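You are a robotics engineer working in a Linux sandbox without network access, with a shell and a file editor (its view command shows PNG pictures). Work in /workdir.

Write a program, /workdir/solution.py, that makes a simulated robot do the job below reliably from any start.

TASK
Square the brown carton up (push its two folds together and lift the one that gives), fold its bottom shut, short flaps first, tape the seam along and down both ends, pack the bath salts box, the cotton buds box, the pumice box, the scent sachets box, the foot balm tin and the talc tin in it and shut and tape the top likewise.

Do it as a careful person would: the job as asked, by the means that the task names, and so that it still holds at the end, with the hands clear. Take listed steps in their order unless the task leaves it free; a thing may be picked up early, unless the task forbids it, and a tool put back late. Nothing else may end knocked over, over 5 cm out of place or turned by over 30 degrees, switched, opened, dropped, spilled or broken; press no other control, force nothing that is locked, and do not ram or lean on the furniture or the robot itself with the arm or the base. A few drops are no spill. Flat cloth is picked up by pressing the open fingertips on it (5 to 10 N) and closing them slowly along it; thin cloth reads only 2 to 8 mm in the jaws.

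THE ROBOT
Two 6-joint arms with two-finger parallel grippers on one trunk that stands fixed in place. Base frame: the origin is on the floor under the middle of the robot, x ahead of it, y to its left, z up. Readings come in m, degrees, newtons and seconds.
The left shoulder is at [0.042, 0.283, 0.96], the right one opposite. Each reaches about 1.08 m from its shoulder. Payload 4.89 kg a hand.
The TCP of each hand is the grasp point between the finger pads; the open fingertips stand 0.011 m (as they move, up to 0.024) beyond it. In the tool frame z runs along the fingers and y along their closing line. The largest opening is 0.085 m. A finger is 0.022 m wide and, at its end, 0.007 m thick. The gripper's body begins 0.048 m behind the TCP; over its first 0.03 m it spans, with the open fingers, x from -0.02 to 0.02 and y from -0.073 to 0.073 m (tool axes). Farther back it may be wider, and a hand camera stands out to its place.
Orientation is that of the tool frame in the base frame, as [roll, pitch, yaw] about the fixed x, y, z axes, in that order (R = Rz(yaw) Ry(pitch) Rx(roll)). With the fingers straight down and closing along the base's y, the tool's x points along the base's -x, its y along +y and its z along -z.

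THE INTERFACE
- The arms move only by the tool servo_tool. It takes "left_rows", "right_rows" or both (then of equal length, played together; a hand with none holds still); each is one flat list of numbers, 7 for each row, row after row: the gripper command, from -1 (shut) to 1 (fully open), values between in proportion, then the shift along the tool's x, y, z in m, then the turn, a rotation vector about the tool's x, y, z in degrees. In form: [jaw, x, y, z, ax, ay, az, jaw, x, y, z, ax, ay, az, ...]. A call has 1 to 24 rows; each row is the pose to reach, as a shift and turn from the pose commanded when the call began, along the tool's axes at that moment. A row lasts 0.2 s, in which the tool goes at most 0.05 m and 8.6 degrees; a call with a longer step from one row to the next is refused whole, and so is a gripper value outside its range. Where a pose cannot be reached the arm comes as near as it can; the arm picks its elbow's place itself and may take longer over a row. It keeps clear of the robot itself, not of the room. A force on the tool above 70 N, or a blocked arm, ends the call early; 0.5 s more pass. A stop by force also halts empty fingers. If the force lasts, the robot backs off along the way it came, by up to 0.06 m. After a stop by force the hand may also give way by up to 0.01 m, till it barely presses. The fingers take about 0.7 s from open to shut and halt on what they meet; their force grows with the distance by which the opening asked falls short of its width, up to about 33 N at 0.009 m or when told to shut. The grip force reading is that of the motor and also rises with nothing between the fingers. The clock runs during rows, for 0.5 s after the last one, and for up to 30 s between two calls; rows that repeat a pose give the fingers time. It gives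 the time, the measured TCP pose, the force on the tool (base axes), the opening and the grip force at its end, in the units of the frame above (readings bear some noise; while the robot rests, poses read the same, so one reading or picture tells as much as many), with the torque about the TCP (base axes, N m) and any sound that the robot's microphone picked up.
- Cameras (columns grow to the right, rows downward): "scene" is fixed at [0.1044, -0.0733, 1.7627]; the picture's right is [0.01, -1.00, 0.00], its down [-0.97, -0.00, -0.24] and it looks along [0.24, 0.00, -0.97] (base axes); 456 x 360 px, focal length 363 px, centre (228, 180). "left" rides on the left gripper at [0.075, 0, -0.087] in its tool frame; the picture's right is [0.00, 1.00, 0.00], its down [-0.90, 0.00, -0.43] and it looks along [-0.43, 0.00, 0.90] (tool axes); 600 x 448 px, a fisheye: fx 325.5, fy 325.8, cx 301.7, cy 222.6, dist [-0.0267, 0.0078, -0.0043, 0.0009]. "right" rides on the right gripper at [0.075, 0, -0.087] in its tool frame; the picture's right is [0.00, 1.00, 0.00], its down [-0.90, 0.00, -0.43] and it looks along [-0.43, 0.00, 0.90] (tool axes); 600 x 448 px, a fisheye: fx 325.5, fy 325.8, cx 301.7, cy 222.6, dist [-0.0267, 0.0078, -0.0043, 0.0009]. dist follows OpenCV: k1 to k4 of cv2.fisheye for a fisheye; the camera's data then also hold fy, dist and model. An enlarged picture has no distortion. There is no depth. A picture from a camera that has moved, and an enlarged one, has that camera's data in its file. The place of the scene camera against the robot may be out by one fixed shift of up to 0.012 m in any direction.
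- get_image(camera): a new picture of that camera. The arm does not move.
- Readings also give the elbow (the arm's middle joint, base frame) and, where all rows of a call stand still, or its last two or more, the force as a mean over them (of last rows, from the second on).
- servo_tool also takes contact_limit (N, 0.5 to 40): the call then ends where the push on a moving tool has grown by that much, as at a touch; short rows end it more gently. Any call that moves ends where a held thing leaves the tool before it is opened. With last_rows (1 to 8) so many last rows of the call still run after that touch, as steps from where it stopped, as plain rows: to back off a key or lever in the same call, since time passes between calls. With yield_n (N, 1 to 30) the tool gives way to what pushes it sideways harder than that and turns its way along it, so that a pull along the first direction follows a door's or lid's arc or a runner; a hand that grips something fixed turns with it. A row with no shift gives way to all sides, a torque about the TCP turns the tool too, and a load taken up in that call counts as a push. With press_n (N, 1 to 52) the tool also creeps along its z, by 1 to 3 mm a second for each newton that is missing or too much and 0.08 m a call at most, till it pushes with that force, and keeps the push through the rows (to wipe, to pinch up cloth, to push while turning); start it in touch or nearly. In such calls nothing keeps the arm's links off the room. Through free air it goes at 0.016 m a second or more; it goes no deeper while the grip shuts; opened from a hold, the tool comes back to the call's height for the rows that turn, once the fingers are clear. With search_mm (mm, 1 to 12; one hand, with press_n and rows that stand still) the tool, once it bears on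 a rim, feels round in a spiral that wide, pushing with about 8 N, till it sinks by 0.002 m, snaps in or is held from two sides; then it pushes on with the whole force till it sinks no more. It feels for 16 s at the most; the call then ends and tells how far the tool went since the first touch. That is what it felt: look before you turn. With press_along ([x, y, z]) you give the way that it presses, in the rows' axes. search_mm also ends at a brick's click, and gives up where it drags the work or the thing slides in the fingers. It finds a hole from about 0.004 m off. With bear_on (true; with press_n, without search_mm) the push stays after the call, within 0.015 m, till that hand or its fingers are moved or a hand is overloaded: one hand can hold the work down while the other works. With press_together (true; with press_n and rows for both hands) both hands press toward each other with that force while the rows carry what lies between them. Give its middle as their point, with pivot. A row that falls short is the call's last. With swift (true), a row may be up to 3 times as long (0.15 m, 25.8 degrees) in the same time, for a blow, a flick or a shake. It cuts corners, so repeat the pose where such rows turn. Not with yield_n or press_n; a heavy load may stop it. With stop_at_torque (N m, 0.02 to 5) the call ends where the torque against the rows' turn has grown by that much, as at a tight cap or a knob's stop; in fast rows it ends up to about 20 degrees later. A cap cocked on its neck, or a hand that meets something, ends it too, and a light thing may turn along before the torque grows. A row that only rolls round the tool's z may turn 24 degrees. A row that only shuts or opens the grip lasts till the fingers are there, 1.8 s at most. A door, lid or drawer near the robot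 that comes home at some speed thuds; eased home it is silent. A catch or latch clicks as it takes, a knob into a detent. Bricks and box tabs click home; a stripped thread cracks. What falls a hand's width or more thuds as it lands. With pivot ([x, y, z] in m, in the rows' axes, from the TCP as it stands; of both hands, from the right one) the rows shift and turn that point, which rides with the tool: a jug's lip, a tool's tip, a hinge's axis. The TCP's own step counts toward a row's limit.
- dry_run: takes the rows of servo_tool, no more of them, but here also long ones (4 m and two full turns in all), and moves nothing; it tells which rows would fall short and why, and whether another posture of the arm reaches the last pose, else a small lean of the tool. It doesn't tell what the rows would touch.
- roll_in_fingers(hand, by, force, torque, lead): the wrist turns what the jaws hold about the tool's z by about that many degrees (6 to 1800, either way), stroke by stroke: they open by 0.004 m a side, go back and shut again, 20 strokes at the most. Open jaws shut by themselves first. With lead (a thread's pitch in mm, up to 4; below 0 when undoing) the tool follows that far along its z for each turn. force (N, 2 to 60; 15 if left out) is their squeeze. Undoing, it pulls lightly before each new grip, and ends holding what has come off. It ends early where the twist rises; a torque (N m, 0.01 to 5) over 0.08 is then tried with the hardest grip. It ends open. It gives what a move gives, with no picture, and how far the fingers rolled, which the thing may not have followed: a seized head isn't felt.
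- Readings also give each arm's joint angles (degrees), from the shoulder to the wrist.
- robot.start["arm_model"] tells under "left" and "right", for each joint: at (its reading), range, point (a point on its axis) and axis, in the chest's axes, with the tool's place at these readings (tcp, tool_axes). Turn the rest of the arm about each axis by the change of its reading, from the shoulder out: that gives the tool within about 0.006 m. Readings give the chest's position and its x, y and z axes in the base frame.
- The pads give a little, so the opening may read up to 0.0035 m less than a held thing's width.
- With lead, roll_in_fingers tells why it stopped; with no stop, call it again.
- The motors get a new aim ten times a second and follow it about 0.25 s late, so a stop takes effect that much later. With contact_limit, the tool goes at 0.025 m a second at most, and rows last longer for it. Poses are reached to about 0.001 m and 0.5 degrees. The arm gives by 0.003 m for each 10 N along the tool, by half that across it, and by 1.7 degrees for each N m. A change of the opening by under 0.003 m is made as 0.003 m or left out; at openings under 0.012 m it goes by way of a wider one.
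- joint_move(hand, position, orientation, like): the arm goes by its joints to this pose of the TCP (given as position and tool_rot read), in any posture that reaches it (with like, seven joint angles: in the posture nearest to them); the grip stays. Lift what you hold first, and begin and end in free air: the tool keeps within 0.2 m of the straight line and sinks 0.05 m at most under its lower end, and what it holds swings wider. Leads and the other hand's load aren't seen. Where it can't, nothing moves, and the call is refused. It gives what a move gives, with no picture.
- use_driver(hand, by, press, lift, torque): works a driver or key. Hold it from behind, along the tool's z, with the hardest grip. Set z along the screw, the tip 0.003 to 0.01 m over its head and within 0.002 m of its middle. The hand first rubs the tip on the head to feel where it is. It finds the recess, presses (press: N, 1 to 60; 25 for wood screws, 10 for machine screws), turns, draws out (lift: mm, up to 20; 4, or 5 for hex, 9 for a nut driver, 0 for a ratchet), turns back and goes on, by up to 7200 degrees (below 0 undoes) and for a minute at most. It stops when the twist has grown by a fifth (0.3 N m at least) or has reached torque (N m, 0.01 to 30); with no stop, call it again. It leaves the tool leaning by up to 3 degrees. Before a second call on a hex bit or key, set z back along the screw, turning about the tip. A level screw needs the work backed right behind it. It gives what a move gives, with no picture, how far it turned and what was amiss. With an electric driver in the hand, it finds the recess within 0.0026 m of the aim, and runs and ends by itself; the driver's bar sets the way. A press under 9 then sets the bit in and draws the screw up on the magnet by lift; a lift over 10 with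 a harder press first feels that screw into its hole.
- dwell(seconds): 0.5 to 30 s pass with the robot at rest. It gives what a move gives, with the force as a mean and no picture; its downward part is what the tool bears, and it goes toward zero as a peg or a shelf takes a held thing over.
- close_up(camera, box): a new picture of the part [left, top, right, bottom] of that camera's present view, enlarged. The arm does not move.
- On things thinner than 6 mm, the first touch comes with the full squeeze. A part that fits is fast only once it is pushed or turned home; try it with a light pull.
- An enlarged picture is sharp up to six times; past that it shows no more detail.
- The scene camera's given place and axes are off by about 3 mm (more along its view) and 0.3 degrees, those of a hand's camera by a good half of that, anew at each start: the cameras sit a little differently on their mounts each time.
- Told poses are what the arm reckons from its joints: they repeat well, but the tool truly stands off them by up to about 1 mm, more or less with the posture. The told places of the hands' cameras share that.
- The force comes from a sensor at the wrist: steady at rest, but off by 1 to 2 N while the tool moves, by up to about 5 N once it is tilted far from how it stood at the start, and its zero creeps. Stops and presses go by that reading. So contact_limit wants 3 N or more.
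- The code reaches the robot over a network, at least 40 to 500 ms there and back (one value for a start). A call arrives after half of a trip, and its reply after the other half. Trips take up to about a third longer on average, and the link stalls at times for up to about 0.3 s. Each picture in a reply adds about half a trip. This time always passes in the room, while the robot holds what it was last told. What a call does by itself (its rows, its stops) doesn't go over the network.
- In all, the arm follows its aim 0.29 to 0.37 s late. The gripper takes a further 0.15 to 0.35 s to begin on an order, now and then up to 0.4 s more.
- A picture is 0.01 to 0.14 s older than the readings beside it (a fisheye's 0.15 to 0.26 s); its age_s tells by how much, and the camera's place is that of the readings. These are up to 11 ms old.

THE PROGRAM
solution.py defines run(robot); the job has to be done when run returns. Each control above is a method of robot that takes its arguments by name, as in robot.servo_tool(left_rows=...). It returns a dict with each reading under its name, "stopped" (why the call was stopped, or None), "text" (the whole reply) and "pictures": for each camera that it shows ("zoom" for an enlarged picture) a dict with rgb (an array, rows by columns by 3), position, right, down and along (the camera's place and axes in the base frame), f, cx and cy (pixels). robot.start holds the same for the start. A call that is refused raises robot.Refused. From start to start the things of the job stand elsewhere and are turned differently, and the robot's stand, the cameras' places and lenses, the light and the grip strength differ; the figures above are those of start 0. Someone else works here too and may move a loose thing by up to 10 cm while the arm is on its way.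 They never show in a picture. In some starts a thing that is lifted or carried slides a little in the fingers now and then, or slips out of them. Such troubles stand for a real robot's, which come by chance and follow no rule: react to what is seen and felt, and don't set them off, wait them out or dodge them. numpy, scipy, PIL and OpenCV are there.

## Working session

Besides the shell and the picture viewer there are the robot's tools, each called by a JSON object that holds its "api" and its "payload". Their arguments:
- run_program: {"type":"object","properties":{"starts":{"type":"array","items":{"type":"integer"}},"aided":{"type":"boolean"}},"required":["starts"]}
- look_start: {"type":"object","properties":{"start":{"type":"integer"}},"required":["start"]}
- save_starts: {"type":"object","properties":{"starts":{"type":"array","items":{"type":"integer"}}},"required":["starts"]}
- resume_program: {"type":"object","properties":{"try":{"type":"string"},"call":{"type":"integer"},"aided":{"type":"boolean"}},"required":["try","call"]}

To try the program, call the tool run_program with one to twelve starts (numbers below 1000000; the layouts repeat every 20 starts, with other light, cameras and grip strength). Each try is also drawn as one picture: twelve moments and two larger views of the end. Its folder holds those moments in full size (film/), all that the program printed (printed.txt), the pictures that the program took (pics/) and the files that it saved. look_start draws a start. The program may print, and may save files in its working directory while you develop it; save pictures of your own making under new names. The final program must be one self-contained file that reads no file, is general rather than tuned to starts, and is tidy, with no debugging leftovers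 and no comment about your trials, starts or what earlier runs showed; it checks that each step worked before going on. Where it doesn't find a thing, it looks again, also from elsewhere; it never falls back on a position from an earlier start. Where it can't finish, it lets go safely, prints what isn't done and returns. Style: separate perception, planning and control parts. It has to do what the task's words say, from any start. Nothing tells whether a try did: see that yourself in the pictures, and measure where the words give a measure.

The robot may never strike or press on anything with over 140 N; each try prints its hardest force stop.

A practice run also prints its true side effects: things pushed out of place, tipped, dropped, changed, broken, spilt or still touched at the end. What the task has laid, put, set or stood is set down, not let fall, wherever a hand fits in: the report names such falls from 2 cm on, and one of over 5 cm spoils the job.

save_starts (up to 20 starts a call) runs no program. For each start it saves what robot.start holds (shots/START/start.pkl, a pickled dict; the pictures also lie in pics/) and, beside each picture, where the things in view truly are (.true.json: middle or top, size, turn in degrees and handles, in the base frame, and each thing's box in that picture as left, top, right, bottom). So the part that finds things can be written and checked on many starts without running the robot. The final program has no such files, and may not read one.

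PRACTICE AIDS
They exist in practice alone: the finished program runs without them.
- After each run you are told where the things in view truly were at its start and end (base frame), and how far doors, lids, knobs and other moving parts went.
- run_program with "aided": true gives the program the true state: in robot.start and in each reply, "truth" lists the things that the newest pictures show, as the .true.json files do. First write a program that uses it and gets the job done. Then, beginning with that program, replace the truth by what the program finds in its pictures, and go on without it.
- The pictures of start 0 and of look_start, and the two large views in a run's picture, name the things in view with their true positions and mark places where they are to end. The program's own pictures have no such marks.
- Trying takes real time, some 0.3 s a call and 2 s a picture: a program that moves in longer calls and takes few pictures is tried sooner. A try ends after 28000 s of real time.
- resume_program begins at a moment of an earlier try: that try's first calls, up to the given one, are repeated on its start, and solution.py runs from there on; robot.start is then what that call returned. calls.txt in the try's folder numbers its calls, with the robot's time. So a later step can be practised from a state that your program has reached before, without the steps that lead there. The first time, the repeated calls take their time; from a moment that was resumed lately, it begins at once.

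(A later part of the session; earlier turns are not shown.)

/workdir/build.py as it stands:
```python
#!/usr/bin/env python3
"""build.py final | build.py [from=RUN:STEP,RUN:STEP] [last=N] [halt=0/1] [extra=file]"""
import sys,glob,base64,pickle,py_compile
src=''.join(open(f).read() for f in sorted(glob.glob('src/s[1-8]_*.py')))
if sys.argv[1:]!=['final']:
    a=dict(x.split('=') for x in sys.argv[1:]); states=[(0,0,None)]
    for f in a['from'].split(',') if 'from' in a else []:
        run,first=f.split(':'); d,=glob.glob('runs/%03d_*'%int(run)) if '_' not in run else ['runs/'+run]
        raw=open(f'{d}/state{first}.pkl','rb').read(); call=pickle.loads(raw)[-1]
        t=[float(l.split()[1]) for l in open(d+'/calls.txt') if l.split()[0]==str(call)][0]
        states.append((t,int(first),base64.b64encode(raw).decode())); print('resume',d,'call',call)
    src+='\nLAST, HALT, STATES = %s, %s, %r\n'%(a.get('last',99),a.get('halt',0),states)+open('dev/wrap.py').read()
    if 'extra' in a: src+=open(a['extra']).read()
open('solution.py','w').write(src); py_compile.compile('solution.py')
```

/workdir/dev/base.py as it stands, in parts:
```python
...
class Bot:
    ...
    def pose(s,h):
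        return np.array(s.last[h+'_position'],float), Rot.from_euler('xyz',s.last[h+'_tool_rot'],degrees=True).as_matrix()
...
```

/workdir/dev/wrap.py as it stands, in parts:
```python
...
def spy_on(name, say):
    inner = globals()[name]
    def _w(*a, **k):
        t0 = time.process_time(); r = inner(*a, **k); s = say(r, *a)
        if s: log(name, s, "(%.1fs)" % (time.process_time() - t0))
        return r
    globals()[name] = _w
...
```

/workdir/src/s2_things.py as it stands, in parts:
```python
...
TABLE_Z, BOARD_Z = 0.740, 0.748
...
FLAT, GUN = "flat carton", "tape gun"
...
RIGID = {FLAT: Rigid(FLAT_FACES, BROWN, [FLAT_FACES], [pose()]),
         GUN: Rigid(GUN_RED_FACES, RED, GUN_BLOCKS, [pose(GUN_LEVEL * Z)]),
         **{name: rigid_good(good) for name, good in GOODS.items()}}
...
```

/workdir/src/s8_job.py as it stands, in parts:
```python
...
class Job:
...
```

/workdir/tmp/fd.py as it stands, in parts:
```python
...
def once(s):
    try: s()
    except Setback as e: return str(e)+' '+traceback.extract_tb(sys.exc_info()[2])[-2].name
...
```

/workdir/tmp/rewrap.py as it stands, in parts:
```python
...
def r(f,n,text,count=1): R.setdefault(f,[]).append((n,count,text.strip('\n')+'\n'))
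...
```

```bash
cd /workdir && cat src/s6_plan.py
```

```text
# ======================================================================================
# Planning: choosing among options, places and routes
# ======================================================================================

PLENTY, ENOUGH = 0.025, 0.008      # clearances


class Setback(Exception):
    """Something did not go as planned."""


class OutOfReach(Setback):
    """An arm could not take a pose."""


def samples(option):
    """The keys of each hand at up to three rows of each phase."""
    state, rows = {}, []
    for phase in option.phases:
        chosen = np.linspace(-1, len(phase) - 1, 4)[1:].round().clip(0)
        for index, row in enumerate(phase):
            state = {**state, **row}
            rows += [state] * (index in chosen)
    return {hand: [row[hand] for row in rows] for hand in option.bends}


def clearance(frames, options, boxes, own=None):
    """The least clearance of options (columns) that are carried out in some frames (rows).

    own is the box of the thing worked on, in those frames; the arms must keep off it, the hands not.
    """
    if not options:
        raise Setback("the hands do not fit there in any way")
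    keys, load = [samples(option) for option in options], options[0].load
    room, joints, openings = np.full(len(frames) * len(options), PLENTY), {}, {}
    for hand in options[0].bends:
        tools = np.asarray(frames)[:, None, None] @ np.array([[key.tool for key in each[hand]] for each in keys])
        angles = inverse(hand, tools, np.array([[option.bends[hand]] for option in options])).reshape(len(room), -1, 6)
        leap = np.nan_to_num(np.abs(np.diff(angles, axis=1))).max((1, 2), initial=0)
        swing = np.nan_to_num(np.abs(angles[..., 4])).min(-1)
        room = np.minimum.reduce([room, joint_room(angles).min(-1), 0.002 * (swing - LEAST_SWING),
                                  0.002 * (140 - leap)])
        joints[hand] = angles
        openings[hand] = np.tile([[key.opening for key in each[hand]] for each in keys], (len(frames), 1))
    frames = np.repeat(frames, len(options), 0)
    for row in range(angles.shape[1]):
        alive = np.flatnonzero(room > 0)
        for part in (alive[first:first + 500] for first in range(0, len(alive), 500)):
            arms = [Arm(hand, joints[hand][part, row], openings[hand][part, row], load if hand == "left" else None)
                    for hand in joints]
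            gaps = [arms[0].gap(arms[1] if len(arms) > 1 else Arm(OTHER[hand], PARKED[None], MOST_OPEN))]
            for arm in arms:
                gaps += [arm.own_room(), level_room(arm.body), box_gap(arm.balls[:, FROM_ELBOW], boxes)]
                gaps += [box_gap(arm.links[:, FROM_ELBOW], [Box(frames[part] @ own.frame, own.half)])] if own else []
            room[part] = np.minimum.reduce([room[part]] + gaps)
    return room.reshape(-1, len(options))


def choose(frame, options, boxes, own=None):
    """The first option with ample clearance, or else that with the most, and its clearance."""
    groups = [list(alike) for _, alike in groupby(options, lambda option: set(option.bends))] or [[]]
    room = np.concatenate([clearance([frame], group, boxes, own)[0] for group in groups])
    best = np.argmax(np.minimum(room, 2 * ENOUGH))
    return options[best], room[best]


# A step is a list of parts, each a list of options, in a frame that lies at offset from the carton's middle.
# The arms and the carton must keep off the boxes, and the carton also out of the spaces.
Step = namedtuple("Step", "offset parts boxes spaces", defaults=([],))
MOUTH = pose(HALF_HEIGHT * Z)


def solid(offset):
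    """The carton with its flaps up, in the frame of a step."""
    return Box(np.linalg.inv(offset), np.array([HALF_LENGTH, HALF_WIDTH, HALF_HEIGHT + 0.03]))


def step_room(cartons, step):
    """The clearance of a step for each of some places of the carton."""
    if not cartons:
        return np.zeros(0)
    frames = np.array([carton.frame() @ step.offset for carton in cartons])
    bodies = np.array([surface(carton.faces()) for carton in cartons])
    room = np.minimum(box_gap(bodies, step.boxes + step.spaces), PLENTY)
    for options in step.parts:
        alive = np.flatnonzero(room > 0)
        if len(alive):
            best = clearance(frames[alive], options, step.boxes, solid(step.offset)).max(-1)
            room[alive] = np.minimum(room[alive], best)
    return room


def spots(carton, board, boxes):
    """The carton at those places on the board where it stands clear of other things."""
    found, overhang = [], 0.045 * bool(carton.roll % 180)       # lying, it has a wide foot
    for frame in around(board, np.arange(-0.09, 0.061, 0.03), np.arange(-0.12, 0.161, 0.04), range(-140, -39, 10)):
        spot = carton._replace(x=frame[0, 3], y=frame[1, 3], yaw=yaw_of(frame))
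        balls = surface(spot.faces())
        foot = apply(np.linalg.inv(board), balls[balls[:, 2] < BOARD_Z + 0.01, :3])
        if (np.abs(foot[:, :2]) < BOARD_HALF + overhang).all() and box_gap(balls, boxes + TRUNK) > 0.015:
            found.append(spot)
    return found


def merit_of(room):
    return np.maximum(room, 0) + np.clip(room, 0, ENOUGH) + ENOUGH * (room > 0)


def plan_carry(start, end, steps, board, boxes, least=-np.inf):
    """Where and how to carry the carton, so that it lies as end does and the coming steps have room.

    The first step must get more clearance than least. Gives the plan's worth, the place and each hand's clasp.
    """
    roll, styles = end.roll - start.roll, {}
    for hand in HANDS:
        options = [clasp_option({hand: style}) for style in clasp_styles(start, roll, hand)]
        rooms = clearance([start.frame()], options, boxes)[0]
        styles[hand] = [option.style for option, room in zip(options, rooms) if room > 0]
    places = spots(end, board, boxes) if all(styles.values()) else []
    clasps = [[clasp_option(style, roll) for style in each] for each in styles.values()]
    arrival = step_room(places, Step(pose(), clasps, boxes))
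    score = np.array([-np.dot(apart(start.frame(), place.frame()), (0.004, 0.00002)) for place in places])
    score, room = np.where(arrival > 0, score, -np.inf), np.where(arrival > 0, PLENTY, -PLENTY)
    for index, step in enumerate(steps):
        alive = np.flatnonzero(room > 0)
        room[alive] = np.minimum(room[alive], step_room([places[i] for i in alive], step))
        score += 0.7 ** index * merit_of(room) - np.where((room <= least) & (index == 0), np.inf, 0)
    best, walls = (-np.inf, None, None), carried(np.linalg.inv(start.frame()), surface(start.faces()))
    hopes = score + 4 * np.minimum(arrival - 1.5 * ENOUGH, 0)
    for index in np.argsort(-hopes)[:40]:
        way = np.array([carrying(start, places[index], share) for share in (0.25, 0.5, 0.75)])
        if hopes[index] > best[0] and box_gap(carried(way, walls), boxes).min() > 0.004:
            chosen, room = plan_clasp(start, places[index], styles, boxes)
            worth = score[index] + 4 * min(room - 1.5 * ENOUGH, 0)
            if room > 0 and worth > best[0]:
                best = worth, places[index], chosen
    return best


def plan_clasp(start, end, styles, boxes):
    """The best clasp of each hand for one carry, and the clearance with both."""
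    chosen = {}
    for hand in HANDS:
        chosen.update(choose(pose(), [carry_option(start, end, style) for style in styles[hand]], boxes)[0].style)
    return chosen, clearance([pose()], [carry_option(start, end, chosen)], boxes)[0, 0]


def plan_slide(frame, faces, options, board, boxes):
    """The shift, in a frame, that takes some faces past other things to where an option has room, and its worth."""
    shifts, balls = grid((0.12, 0.12), 0.01).reshape(-1, 3), surface(faces)
    halfway, frames = (frame @ pose(share * shifts, np.tile(np.eye(3), (len(shifts), 1, 1))) for share in (0.5, 1))
    free = box_gap(carried(halfway, balls), boxes) >= min(box_gap(carried(frame, balls), boxes), 0)
    over = (np.abs(apply(np.linalg.inv(board) @ frames, balls[:, :3])[..., :2]) - BOARD_HALF).max((1, 2))
    room = np.minimum(clearance(frames, options, boxes).max(-1), box_gap(carried(frames, balls), boxes))
    worth = np.minimum(room, ENOUGH + 0.004) - 0.02 * np.linalg.norm(shifts, axis=-1) - 0.2 * np.maximum(over, 0)
    best = np.argmax(np.where(free, worth, -np.inf))
    return shifts[best], worth[best]


def plan_tipping(name, frame, hand, board, boxes):
    """The option for tipping over a thing that stands on its side, at the best place nearby, and its clearance."""
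    x, y, _ = apply(frame, [GUN_ROLL * (name == GUN)])[0]
    pinching = [option._replace(phases=option.phases[:3]) for option in tipping_options(name, frame, hand, frame)]
    able, plans = clearance([pose()], pinching, boxes)[0] > 0, []
    for yaw in (0, 40, -40, 80, -80):
        end = placed(x, y, BOARD_Z - ground(board, x, y), yaw) @ pose((-x, -y, 0)) @ frame
        landed = apply(tipping(name, end, 90) @ end, np.concatenate(RIGID[name].blocks))
        tips = [option._replace(phases=option.phases[4:]) for option in tipping_options(name, frame, hand, end)]
        shift, worth = plan_slide(pose(), landed, list(compress(tips, able)), board, boxes)
        option, room = choose(pose(), tipping_options(name, frame, hand, pose(shift) @ end), boxes)
        plans.append((min(worth, room) - 0.00002 * abs(yaw) + (room > 0), option, room))
    return max(plans, key=lambda plan: plan[0])[1:]


def plan_gun_grip(places, boxes):
    """The gun's frame in a hand that takes it as upright as its reach to some places allows, and the clearance."""
    grips = [gun_in_hand(lean) for lean in (0, 8, 14, 17, 20)]
    rooms = [min(ENOUGH, *(choose(place, gun_options(grip, place), boxes)[1] for place in places)) for grip in grips]
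    return grips[np.argmax(rooms)], max(rooms)


def plan_packing(name, good, carton, packed, boxes):
    """The options for picking a good and for placing it, with one grip, and their clearance."""
    ways, plans = list(product(range(0, 360, 20 if GOODS[name].round else 180), (0.02, 0.014, 0.009))), []
    for hand in HANDS:
        places = place_options(name, hand, packed)
        for place, place_room in zip(places, clearance([carton.frame()], places, boxes, solid(pose()))[0]):
            picks = [pick_option(hand, place.style, *way) for way in ways]
            for pick, (_, spare), room in zip(picks, ways, clearance([good], picks, boxes + [carton.box()])[0]):
                way = span(first_joints(pick, good)[hand], first_joints(place, carton.frame())[hand])
                effort = way + 3 * pick.style.tool[2, 2]
                room = min(room, place_room, spare / 2)
                plans.append((room - 0.001 * np.nan_to_num(effort), pick, place, room))
    return max(plans, key=lambda plan: plan[0])[1:]


def first_joints(option, frame):
    return {hand: inverse(hand, frame @ key.tool, option.bends[hand]) for hand, key in option.phases[0][0].items()}


# ---- Viewpoints

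CAMERA_IN_HAND = np.array([0.075, 0, -0.087])
CLEAR_SIGHT = turned(Y, -11)       # along its z the hand's camera looks past the fingers
SWEEP = np.array([0.012, 0.012, 0.010, 0.006, 0.005, 0.003])      # how far a degree of each joint moves the arm


def span(first, second):
    """About how far an arm moves between two postures."""
    return np.linalg.norm((first - second) * SWEEP, axis=-1)


def viewpoint(hand, joints, target, facing, distance, used, boxes, other):
    """Joint angles near the given ones from which a hand sees a face at target, and not along used directions."""
    views = [(-back, turned(Z, heading)[:3, :3] @ side)
             for heading, lean in product(range(0, 360, 30), (15, 30, 45))
             for back in [leaning(X * cos(heading) + Y * sin(heading), lean)[0]] for side in (X, Y, -X, -Y)]
    sight, side = np.moveaxis(views, 1, 0)
    side = unit(side - sight * (side * sight).sum(-1, keepdims=True))
    cameras = pose(target - distance * sight, np.stack([side, np.cross(sight, side), sight], -1))
    tools = cameras @ CLEAR_SIGHT.T @ pose(-CAMERA_IN_HAND)
    angles, sight = np.concatenate([inverse(hand, tools, bend) for bend in (1, -1)]), np.tile(sight, (2, 1))
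    arm = Arm(hand, angles, MOST_OPEN)
    room = np.minimum.reduce([arm.own_room(), box_gap(arm.balls, boxes), arm.gap(other)])
    likeness = np.max(sight @ np.reshape(list(used) + [0 * Z], (-1, 3)).T, -1)
    cost = np.nan_to_num(span(angles, joints)) + 100 * np.maximum(PLENTY - room, 0)
    cost += 10 * np.maximum(likeness - cos(50), 0) + 10 * np.maximum(sight @ facing + cos(55), 0)
    cost += 0.05 * np.maximum(40 - np.nan_to_num(angles[:, 2]), 0)      # an arm that is almost straight is unsure
    cost[np.nan_to_num(np.abs(angles[:, 4])) < 2 * LEAST_SWING] = np.inf
    return angles[np.argmin(cost)], sight[np.argmin(cost)]


# ---- Routes

class Router:
    """Finds a free way between two postures of both arms, each given as 2 x 6 joint angles.

    With on_edge, the left hand stays near level, as the gun in it must. With a board, loads stay over it.
    """

    def __init__(self, start, goal, openings, loads, on_edge, boxes, board=None):
        self.ends, self.boxes, self.board = np.array([start, goal]), boxes, board
        self.openings, self.loads, self.on_edge = openings, loads, on_edge
        if not np.isfinite(self.ends).all():
            raise Setback("a pose is out of the arms' reach")
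        self.at_ends, self.wanted = self.gaps(self.ends), PLENTY

    def gaps(self, postures):
        """For each posture, each arm's clearance from itself, the things and the board, then that between the arms."""
        arms = [Arm(hand, postures[:, i], self.openings[hand], self.loads[hand]) for i, hand in enumerate(HANDS)]
        gaps = [gap for arm in arms for gap in (arm.own_room(), box_gap(arm.balls, self.boxes), level_room(arm.balls))]
        if self.on_edge:
            gaps[0] = np.minimum(gaps[0], PLENTY + 0.3 * (cos(GUN_TIP - 3) - np.abs(arms[0].tools[:, 2, 2])))
        for i, load in enumerate(self.loads[hand] for hand in HANDS):
            if load is not None and self.board is not None:
                middle = apply(np.linalg.inv(self.board) @ arms[i].tools, load[:, :3]).mean(1)
                inside = (BOARD_HALF + 0.015 - np.abs(middle[:, :2])).min(-1)
                gaps[3 * i + 2] = np.minimum(gaps[3 * i + 2], 0.3 * inside)
        return np.column_stack(gaps + [arms[0].gap(arms[1])])

    def free(self, postures):
        """Near the ends, hardly more clearance is asked for than there is at the ends themselves."""
        away = span(postures[:, None], self.ends)
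        away = np.concatenate([np.repeat(away, 3, -1), away.max(-1, keepdims=True)], -1)
        needed = np.minimum(self.wanted, (self.at_ends - 0.003 + 5 * self.wanted * away).min(1))
        return (self.gaps(postures) > needed).all(-1)

    @staticmethod
    def line(first, second, step=0.02):
        return np.linspace(first, second, int(span(first, second).max() / step) + 2)[1:]

    def advance(self, first, second):
        """The farthest free posture on the line toward second, and whether that is second itself."""
        line = self.line(first, second)
        count = np.argmin(np.append(self.free(line), False))
        return (second, True) if count == len(line) else (line[count - 2] if count > 1 else first, False)

    def route(self):
        """Grow a tree of ways from either end till they meet; then cut the corners."""
        random, trees = np.random.default_rng(0), [[[end]] for end in self.ends]
        spread = np.array([1, 1, 1, 2, 2, 2]) * (span(*self.ends) > 0)[:, None]
        target = self.ends[0]
        for attempt in range(1500):
            self.wanted, chains = np.interp(attempt, (100, 600), (PLENTY, ENOUGH)), []
            for tree in trees if attempt % 2 == 0 else trees[::-1]:
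                chain = min(tree, key=lambda known: span(known[-1], target).sum())
                target, met = self.advance(chain[-1], target)
                chains.append(chain + [target])
                tree.append(chains[-1])
            if met:
                first, second = chains[::1 - 2 * (attempt % 2)]
                return self.shortened(first + second[::-1], random)
            target = self.ends[0] + random.random() * (self.ends[1] - self.ends[0])
            target += random.normal(size=(2, 6)) * spread * random.uniform(3, 35)
            target = np.clip(target, JOINT_LOW, JOINT_HIGH)
        if self.board is None:
            raise Setback("there is no free way for the arms")
        return Router(*self.ends, self.openings, self.loads, self.on_edge, self.boxes).route()

    def shortened(self, corners, random):
        path = np.concatenate([corners[:1]] + [self.line(*pair) for pair in zip(corners, corners[1:])])
        for _ in range(40 * (len(corners) > 5)):
            first, last = np.sort(random.integers(-len(path) // 4, len(path) * 5 // 4, 2).clip(0, len(path) - 1))
            line = self.line(path[first], path[last])
            if len(line) < last - first and self.free(line).all():
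                path = np.concatenate([path[:first + 1], line, path[last + 1:]])
        return path
```

```bash
cd /workdir && cat dev/wrap.py; cat fk.sh; nproc; free -g
```

```text
# ---- development wrapper
import pickle, base64, sys, time, traceback, json
np.set_printoptions(precision=1, suppress=True, linewidth=200)
_log = open("log.txt", "w")
_job = None
def log(*a):
    _log.write("%d %.0f " % (Spy.calls, Spy.time) + " ".join(str(x) for x in a) + "\n"); _log.flush()
def mm(v): return np.round(np.asarray(v) * 1e3, 1)
class Spy:
    calls, time, truth, last = 0, 0, {}, None
    def __init__(s, robot): s.robot, s.start, s.Refused = robot, robot.start, robot.Refused
    def __getattr__(s, name):
        def call(**kw):
            r = getattr(s.robot, name)(**kw); Spy.calls += 1; Spy.time = r.get("time_s", Spy.time); Spy.last = r
            for t in r.get("truth") or []: Spy.truth[t["name"]] = dict(t, call=Spy.calls)
            for l in r["text"].split("\n"):
                if not l.startswith(("left_", "right_", "time_s", "chest", "left joints", "right joints", "stops so far", "taken", "hardest press", "heard: rip")) or "snap" in l: log("  MSG", l[:230])
            return r
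        return call
def caller():
    return "/".join(f.name for f in traceback.extract_stack()[:-2] if f.name not in ("_run_module_as_main", "_run_code", "run", "attempt", "<lambda>", "<module>", "_attempt", "_w", "<genexpr>"))[-45:]
_play = Rig.play
def play(self, rows, step=ROW_SHIFT, rest=0, touch=None):
    try: return _play(self, rows, step, rest, touch)
    finally:
        c = caller()
        if "follow" not in c:
            log(c, *["%s z%.0f e%.1f F%s T%s o%.1f g%.0f" % (h[0], self.tool(h)[2, 3] * 1e3, apart(self.tool(h), self.aim[h].tool)[0] * 1e3, self.force(h), np.round(np.array(self.reading[h + "_wrist_torque"]) * 10, 1), self.opening(h) * 1e3, self.reading[h + "_grasp_force"]) for h in HANDS if any(h in r for r in rows)])
Rig.play = play
_bear = Rig.bear
def bear(self, h, force):
    _bear(self, h, force); log(caller(), "bear z%.0f F%s T%s" % (self.tool(h)[2, 3] * 1e3, self.force(h), np.round(np.array(self.reading[h + "_wrist_torque"]) * 10, 1)))
Rig.bear = bear
_follow = Rig.follow
def follow(self, path, openings):
    ok = _follow(self, path, openings)
    cross = [h for i, h in enumerate(HANDS) if path[:, i, 4].min() * path[:, i, 4].max() < 0]
    if not ok: log("  joints", np.array([self.joints(h) for h in HANDS]).ravel())
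    if cross or not ok: log("  route", "ok" if ok else "OFF", "crossing", cross, np.array([self.joints(h) for h in HANDS]).ravel() - path[-1].ravel())
    return ok
Rig.follow = follow
_view = Rig.picture
def view(self, camera):
    v = _view(self, camera); sc = _job.scene; board = sc.board
    pickle.dump(dict(picture=Spy.last["pictures"][camera], balls=np.concatenate([self.arm(h).balls[0] for h in HANDS]), board=board, truth=Spy.last.get("truth"), who=caller(),
                     carton=tuple(sc.carton) if sc.carton else None, frames=dict(sc.frames), packed=list(_job.packed)), open("v%04d.pkl" % Spy.calls, "wb"))
    return v
Rig.picture = view
def true_carton():
    T = {k: v for k, v in Spy.truth.items() if v["call"] >= Spy.calls - 1}; g = lambda n: np.array(T["brown carton" + n]["centre"]) if "brown carton" + n in T else None
    s = ""
    for a, b in ((" left wall", " right wall"), ("", " back wall")):
        if g(a) is not None and g(b) is not None: d = g(a) - g(b); s += " c%s dir %.1f" % (mm((g(a) + g(b)) / 2), np.degrees(np.arctan2(d[1], d[0])))
    return s + " " + " ".join("%s=%.0f" % ("".join({"back": "k", "bottom": "B"}.get(w, w[0]) for w in k.split()[2:]), v["now"]) for k, v in sorted(T.items()) if "now" in v and k.startswith("brown"))
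def described(name, frame):
    t = Spy.truth.get("red tape gun" if name == GUN else name)
    s = "%s %s %.1f" % (name, mm(frame[:2, 3]), yaw_of(frame))
    return s + (" err %s %.1f" % (mm(frame[:2, 3] - t["centre"][:2]), (yaw_of(frame) - t["yaw"] + 90) % 180 - 90) if t else "")
def spy_on(name, say):
    inner = globals()[name]
    def _w(*a, **k):
        t0 = time.process_time(); r = inner(*a, **k); s = say(r, *a)
        if s: log(name, s, "(%.1fs)" % (time.process_time() - t0))
        return r
    globals()[name] = _w
spy_on("find_carton", lambda r, v, c, *a: "sup %.2f merit %.2f %s yaw %.1f skew %.1f roll %d %s %s moved %s | %s" % (r.support, r.merit, mm(r.thing[:2]), r.thing.yaw, r.thing.skew, c.roll, np.int32(c.top), np.int32(c.bottom), mm(np.subtract(r.thing[:2], c[:2])), true_carton()))
spy_on("search", lambda r, v, b, n, *a: "sup %.2f merit %.2f up %.2f %s" % (r.support, r.merit, r.thing[2, 2], described(n, r.thing)))
spy_on("plan_carry", lambda r, *a: "None" if not r[1] else "%.0f %s %.0f roll %d %s" % (r[0] * 1e3, mm(r[1][:2]), r[1].yaw, r[1].roll, np.int32(list(r[2].values())).tolist()))
spy_on("plan_packing", lambda r, n, *a: "take_good" in caller() and "%s %s room %.0f lean %.0f" % (n, list(r[0].bends), r[2] * 1e3, np.degrees(np.arcsin(-r[0].style.tool[0, 2]))))
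_slide = Gauge.slide
def slide(self, view):
    r = _slide(self, view); t = Spy.truth.get("red tape gun"); s = ""
    if t and t["call"] >= Spy.calls - 1:
        c, h = apply(np.linalg.inv(_job.rig.tool("left") @ _job.gun_grip), [t["centre"], t["handles"][0]]); s = "true du %.1f dw %.1f" % (c[0] * 1e3, 1e3 * (c[2] + (c[2] - h[2]) * 1.5))
    a, b = apply(r, [GUN_GRIP, GUN_ROLLER]) - [GUN_GRIP, GUN_ROLLER]
    log("gauge du %.1f dw %.1f %s" % (a[0] * 1e3, b[2] * 1e3, s))
    return r
Gauge.slide = slide
spy_on("tape_seen", lambda r, *a: str(np.round(r, 2).tolist()))
_near = Scene.near
def near(self, name, views):
    r = _near(self, name, views)
    if "review" not in caller(): log("near sup %.2f" % r.support, described(name, r.thing))
    return r
Scene.near = near
_review = Scene.review
def review(self, views):
    old = dict(self.frames); _review(self, views)
    for n, f in self.frames.items():
        if f is not old[n]: log("REVIEW moved by", mm(f[:2, 3] - old[n][:2, 3]), described(n, f))
Scene.review = review
_clear = Job.get_clear
def get_clear(self):
    log("SETBACK", traceback.format_exc().splitlines()[-1], [f.name for f in traceback.extract_tb(sys.exc_info()[2])][1:])
    if HALT: raise SystemExit
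    _clear(self)
Job.get_clear = get_clear
_attempt = Job.attempt
def attempt(self, step, n=[-1]):
    n[0] += 1; sc = self.scene
    _, FIRST, STATE = min(STATES, key=lambda s: abs(s[0] - self.rig.robot.start["time_s"]))
    if n[0] < FIRST: return None
    if n[0] == FIRST and STATE:
        sc.board, sc.frames, c, _, g, self.packed, Spy.calls = pickle.loads(base64.b64decode(STATE))
        sc.camera_error = g[1] * np.ones(3) * (np.ndim(g[1]) > 0)
        sc.carton = Carton(*c) if c else None; sc.places = dict(sc.frames)
        self.gun_grip = g[0]; self.homes = g[2] if isinstance(g[2], dict) else {} if g[2] is None else {GUN: g[2]}
        if len(g) > 3: sc.places = g[3]
        if sc.carton: sc.locate_carton()
    if self.gun_grip is not None: pickle.dump((sc.board, sc.frames, tuple(sc.carton) if sc.carton else None, None, (self.gun_grip, sc.camera_error, self.homes, sc.places), self.packed, Spy.calls), open("state%d.pkl" % n[0], "wb"))
    log("=== STEP", n[0])
    if n[0] > LAST: raise SystemExit
    return _attempt(self, step)
Job.attempt = attempt
def run(robot):
    global _job
    _job = Job(Spy(robot))
    try: _job.run()
    except SystemExit: log("halted")
    except Exception: log(traceback.format_exc()); raise
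def _spy_roller(name):
    inner = getattr(Roller, name)
    def _w(self, *a):
        try: return inner(self, *a)
        finally: log("  ROLLER", name, "offset", mm(self.offset))
    setattr(Roller, name, _w)
for _n in ("land", "press", "refit"): _spy_roller(_n)
#!/bin/bash
export OMP_NUM_THREADS=1 OPENBLAS_NUM_THREADS=1
timeout 570 python3 tmp/fake.py $1 > tmp/f1.txt 2>&1 &  timeout 570 python3 tmp/fake.py $2 > tmp/f2.txt 2>&1; wait
cat tmp/f1.txt tmp/f2.txt | grep -v "room 2[0-9]\|room 1[0-9]\|^  File\|^    [a-z~^]\| drag \[" | cut -c1-170 | head -${3:-100}
2
               total        used        free      shared  buff/cache   available
Mem:               3           0           3           0           0           3
Swap:              0           0           0
```

```bash
cd /workdir && ./build.py final && awk 'length>120' solution.py | head; python3 -m pyflakes solution.py 2>&1 | head; ./fk.sh "0 7" "3 9"
```

```text
python3.13: No module named pyflakes
start 0
    180   13 <genexpr> room 9 [116] {'left': -1, 'right': 1}
    424   48 pack pumice box ['right'] room 4 lean 24
0 sim 780 s, 261 calls, cpu 56 s; gun lean 0
start 7
     85    4 carry roll -180 to -30 -120 -60 [[60, 28, 1, 1], [90, 38, 1, -1]] room 4
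    382   30 carry roll -360 to -30 -80 -60 [[60, 38, 1, 1], [60, 28, 1, 1]] room 8
    573   51 pack cotton buds box ['right'] room 6 lean -24
7 sim 910 s, 303 calls, cpu 74 s; gun lean 14
start 3
    327   42 carry roll 0 to -60 80 -100 [[45, 28, 1, 1], [45, 38, 1, 1]] room 9
3 sim 837 s, 284 calls, cpu 65 s; gun lean 0
start 9
    577   59 pack bath salts box ['right'] room 3 lean -24
9 sim 869 s, 290 calls, cpu 80 s; gun lean 0
```

```bash
cd /workdir && ls runs/061_start98 runs/062_start98 | head -60; tail -5 runs/061_start98/calls.txt; cat runs/061_start98/printed.txt; grep -n "STEP\|SETBACK" runs/062_start98/log.txt | head -40
```

```text
runs/061_start98:
calls.txt
faces.pkl
film.png
printed.txt
solution.py

runs/062_start98:
calls.txt
film.png
log.txt
printed.txt
solution.py
state1.pkl
state10.pkl
state11.pkl
state12.pkl
state13.pkl
state14.pkl
state15.pkl
state16.pkl
state17.pkl
state18.pkl
state2.pkl
state3.pkl
state4.pkl
state5.pkl
state6.pkl
state7.pkl
state8.pkl
state9.pkl
v0003.pkl
v0005.pkl
v0006.pkl
v0009.pkl
v0010.pkl
v0012.pkl
v0013.pkl
v0022.pkl
v0023.pkl
v0031.pkl
v0032.pkl
v0035.pkl
v0042.pkl
v0043.pkl
v0048.pkl
v0049.pkl
v0050.pkl
v0057.pkl
v0058.pkl
v0062.pkl
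v0063.pkl
v0064.pkl
v0069.pkl
v0070.pkl
v0072.pkl
v0073.pkl
v0074.pkl
v0085.pkl
v0086.pkl
562 1408.9 s servo_tool
563 1409.2 s get_image
564 1414.7 s servo_tool
565 1415.0 s get_image
566 1422.4 s servo_tool
Stopped: the arms have no room. Not done: tape the top; put the tape gun back.
Not packed: nothing.
1:0 0 === STEP 0
12:10 18 === STEP 1
39:43 113 === STEP 2
52:58 158 === STEP 3
60:70 190 === STEP 4
74:86 234 === STEP 5
151:178 470 === STEP 6
154:182 479 === STEP 7
185:221 594 === STEP 8
202:240 645 === STEP 9
218:257 688 === STEP 10
234:275 729 === STEP 11
250:293 772 === STEP 12
266:311 815 === STEP 13
282:330 863 === STEP 14
290:343 895 === STEP 15
304:360 940 === STEP 16
372:437 1134 === STEP 17
375:441 1143 === STEP 18
```

```bash
cd /workdir; ls dev; sed -n 425,480p runs/061_start98/calls.txt | tr '\n' ';'
```

```text
base.py
clear.py
drop.py
e1.py
e10.py
e11.py
e12.py
e13.py
e14.py
e15.py
e16.py
e17.py
e2.py
e3.py
e4.py
e5.py
e6.py
e7.py
e8.py
e9.py
fl.py
gun.py
kin.py
pm102.py
probe.py
probe2.py
sq.py
tp.py
vis.py
wrap.py
x_gun.py
x_insp.py
425 1084.6 s servo_tool;426 1088.9 s servo_tool;427 1089.2 s get_image;428 1089.6 s get_image;429 1090.0 s get_image;430 1091.8 s servo_tool;431 1097.5 s servo_tool;432 1100.4 s servo_tool;433 1101.5 s servo_tool;434 1104.0 s servo_tool;435 1105.9 s servo_tool;436 1108.6 s servo_tool;437 1113.7 s servo_tool;438 1118.6 s servo_tool;439 1121.7 s servo_tool;440 1125.2 s servo_tool;441 1125.4 s get_image;442 1125.8 s get_image;443 1126.3 s get_image;444 1133.5 s servo_tool;445 1136.0 s servo_tool;446 1138.5 s servo_tool;447 1140.8 s servo_tool;448 1141.1 s get_image;449 1141.5 s get_image;450 1146.9 s servo_tool;451 1148.8 s servo_tool;452 1149.1 s get_image;453 1149.5 s get_image;454 1149.9 s get_image;455 1157.5 s servo_tool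;456 1160.0 s servo_tool;457 1163.9 s servo_tool;458 1169.3 s servo_tool;459 1173.6 s servo_tool;460 1176.3 s servo_tool;461 1179.0 s servo_tool;462 1182.3 s servo_tool;463 1184.8 s servo_tool;464 1187.8 s servo_tool;465 1188.0 s get_image;466 1188.5 s get_image;467 1193.9 s servo_tool;468 1194.2 s get_image;469 1198.5 s servo_tool;470 1198.8 s get_image;471 1203.8 s servo_tool;472 1204.1 s get_image;473 1205.9 s servo_tool;474 1208.2 s servo_tool;475 1210.7 s servo_tool;476 1210.9 s get_image;477 1215.3 s servo_tool;478 1217.2 s servo_tool;479 1222.0 s servo_tool;480 1224.7 s servo_tool;
```

View /workdir/runs/061_start98/film.png

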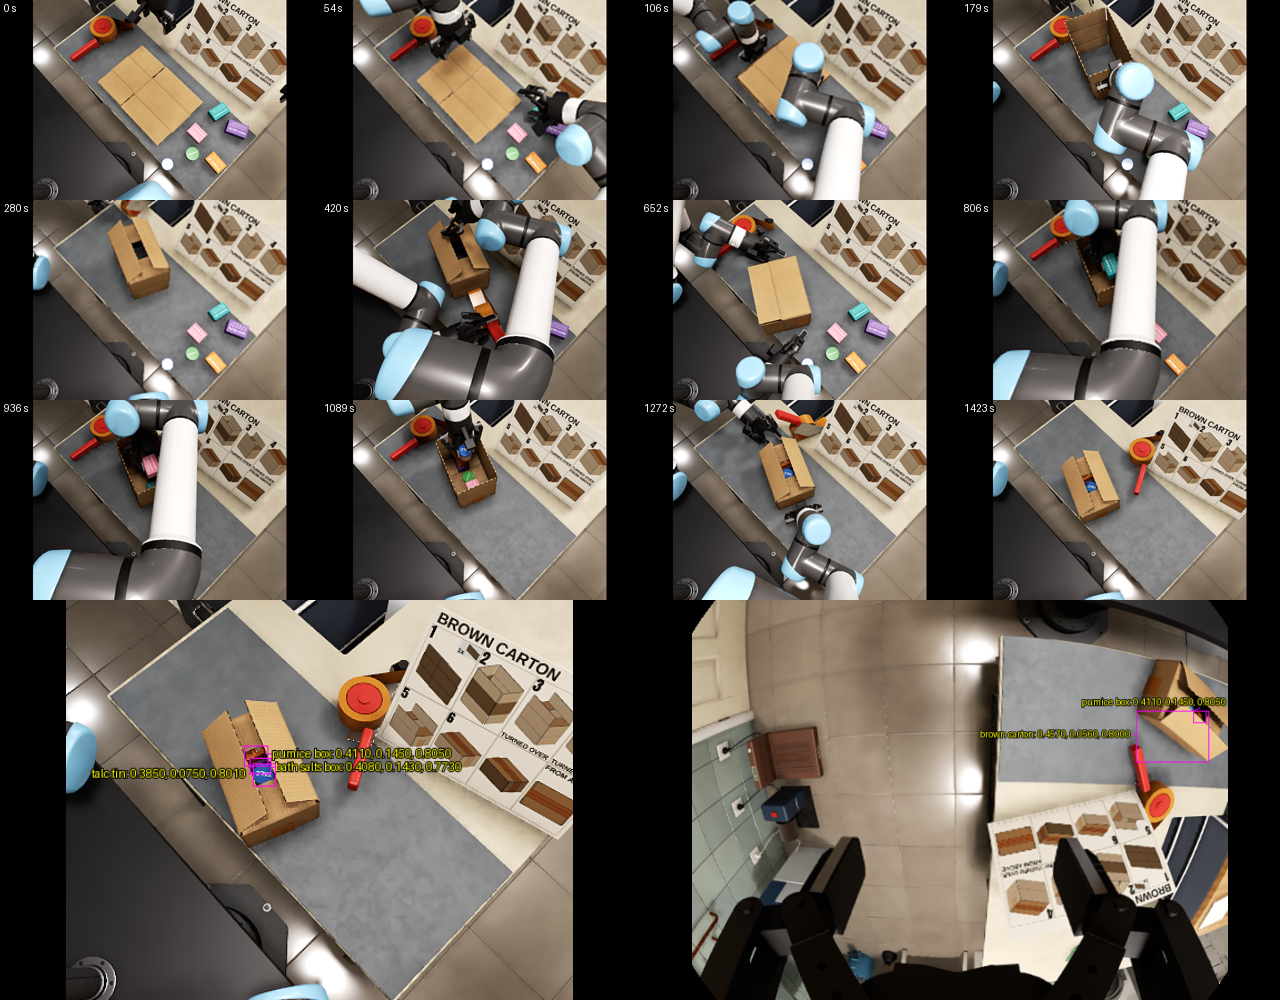

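```bash
cd /workdir && cat > dev/x_home.py <<'EOF'

_tape = Job.tape
def tape(self, once=[]):
    if not once:
        once.append(1); self.homes = {GUN: self.scene.frames[GUN]}
        self.scene.frames[GUN] = pose((0.7, 0.1, BOARD_Z)) @ RIGID[GUN].rests[0]
    return _tape(self)
Job.tape = tape
spy_on("plan_tipping", lambda r, *a: "room %.0f style %s" % (r[1] * 1e3, r[0].style))
EOF
./build.py from=062_start98:16 extra=dev/x_home.py; grep -n "def pinches" -A62 src/s5_moves.py
```

```text
resume runs/062_start98 call 360
382:def pinches(name, frame):
383-    """The hand, open and shut, at each place where a thing that stands on its side can be pinched from above."""
384-    if name == GUN:
385-        roll, *handle = apply(frame, [GUN_ROLL, HANDLE + 0.025 * X, HANDLE - 0.02 * X])
386-        places = [(roll + 0.015 * Z, 2 * GUN_LEVEL, 0.012)]
387-        places += [(point - 0.008 * Z, 2 * HANDLE_HALF[2], 0.012) for point in handle]
388-    else:
389-        places = [(apply(frame, [GOODS[name].size[2] / 2 * Z])[0], GOODS[name].size[2], 0.004)]
390-    for (point, width, squeeze), lean, camera in product(places, (0, 25, -25, 45, -45), (1, -1)):
391-        back, side = leaning(np.cross(Z, frame[:3, 2]), lean)
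392-        shut = fingertips(point, back, camera * side, width - squeeze)
393-        wide = moved(shut, opening=width + 0.025)
394-        if name != GUN or ball_gap(carried(wide.tool, hand_balls(wide.opening)), carried(frame, GUN_BALLS)) > 0:
395-            yield wide, shut
396-
397-
398-def tipping_options(name, frame, hand, end):
399-    """In the base frame, a hand pinches such a thing, lifts it over to stand at end, and tips it past its balance:
400-    ready, round it, pinch, carry, tip, let go, leave.
401-    """
402-    options = []
403-    for bend, (wide, shut) in product((1, -1), pinches(name, frame)):
404-        grip = np.linalg.inv(frame) @ shut.tool
405-        carry = [moved(Key(place @ grip, shut.opening), HOVER * Z) for place in (frame, end)]
406-        tip = [Key(tipping(name, end, angle) @ end @ grip, shut.opening) for angle in range(0, 49, 6)]
407-        loose = moved(tip[-1], opening=wide.opening - 0.013)
408-        ready, leave = (moved(key, -0.08 * key.tool[:3, 2]) for key in (wide, loose))
409-        phases = [ready], [wide], [shut], carry, tip, [loose], [leave]
410-        options.append(Option([[{hand: key} for key in phase] for phase in phases], {hand: bend}))
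411-    return options
```

{"api": "resume_program", "payload": {"try": "061_start98", "call": 464}}

```text
start 98: the program ran to its end; ended at 1687 s after 193 calls; force stops 0; side effects: none; picture: runs/070_start98/film.png
truly, at the start (base frame, m): bath salts box middle [0.568, -0.317, 0.766], turned 114.0 degrees; brown carton inside top [0.39, 0.106, 0.826], turned -90.0 degrees; cotton buds box middle [0.571, -0.223, 0.764], turned 168.0 degrees; pumice box middle [0.418, -0.344, 0.762], turned 86.0 degrees; scent sachets box middle [0.447, -0.221, 0.763], turned -90.0 degrees; foot balm tin middle [0.378, -0.263, 0.763], turned -21.0 degrees; talc tin middle [0.284, -0.227, 0.767], turned 139.0 degrees; brown carton left top flap middle [0.519, 0.14, 0.756], turned to 0.0 degrees (shut 90.0, open 0.0); brown carton front top flap middle [0.523, 0.105, 0.75], turned to 0.0 degrees (shut 90.0, open 0.0); brown carton left wall middle [0.434, 0.141, 0.756], turned to 2.0 degrees (shut 90.0, open 0.0); brown carton back top flap middle [0.522, -0.045, 0.759], turned to 0.0 degrees (shut 90.0, open 0.0); packing board middle [0.444, 0.041, 0.744], turned -90.0 degrees; brown carton back wall middle [0.433, -0.044, 0.759], turned to 178.0 degrees (shut 90.0, open 0.0); brown carton right top flap middle [0.518, -0.08, 0.752], turned to -0.0 degrees (shut 90.0, open 0.0); brown carton left bottom flap middle [0.349, 0.141, 0.756], turned to 0.0 degrees (shut 90.0, open 0.0); brown carton front bottom flap middle [0.345, 0.106, 0.75], turned to 0.0 degrees (shut 90.0, open 0.0)
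truly, at the end (base frame, m): brown carton middle [0.543, 0.047, 0.8], turned -120.0 degrees; brown carton inside top [0.477, 0.086, 0.756], turned -120.0 degrees
truly, parts that move: brown carton left top flap turns from 90 (shut) to 0 (open) degrees: 0 at the start, 0 to 107.8 on the way, 89.9 at the end; brown carton front top flap turns from 90 (shut) to 0 (open) degrees: 0 at the start, -0.3 to 90.3 on the way, 90.3 at the end; brown carton left wall turns from 90 (shut) to 0 (open) degrees: 2 at the start, 2 to 127 on the way, 87.8 at the end; brown carton back top flap turns from 90 (shut) to 0 (open) degrees: 0 at the start, -0.8 to 90.3 on the way, 90.2 at the end; brown carton back wall turns from 90 (shut) to 0 (open) degrees: 178 at the start, 53 to 178 on the way, 92.2 at the end; brown carton right top flap turns from 90 (shut) to 0 (open) degrees: -0 at the start, -0 to 109.2 on the way, 89.9 at the end; brown carton left bottom flap turns from 90 (shut) to 0 (open) degrees: 0 at the start, 0 to 136.3 on the way, 89.7 at the end; brown carton front bottom flap turns from 90 (shut) to 0 (open) degrees: 0 at the start, 0 to 90.3 on the way, 90 at the end
```

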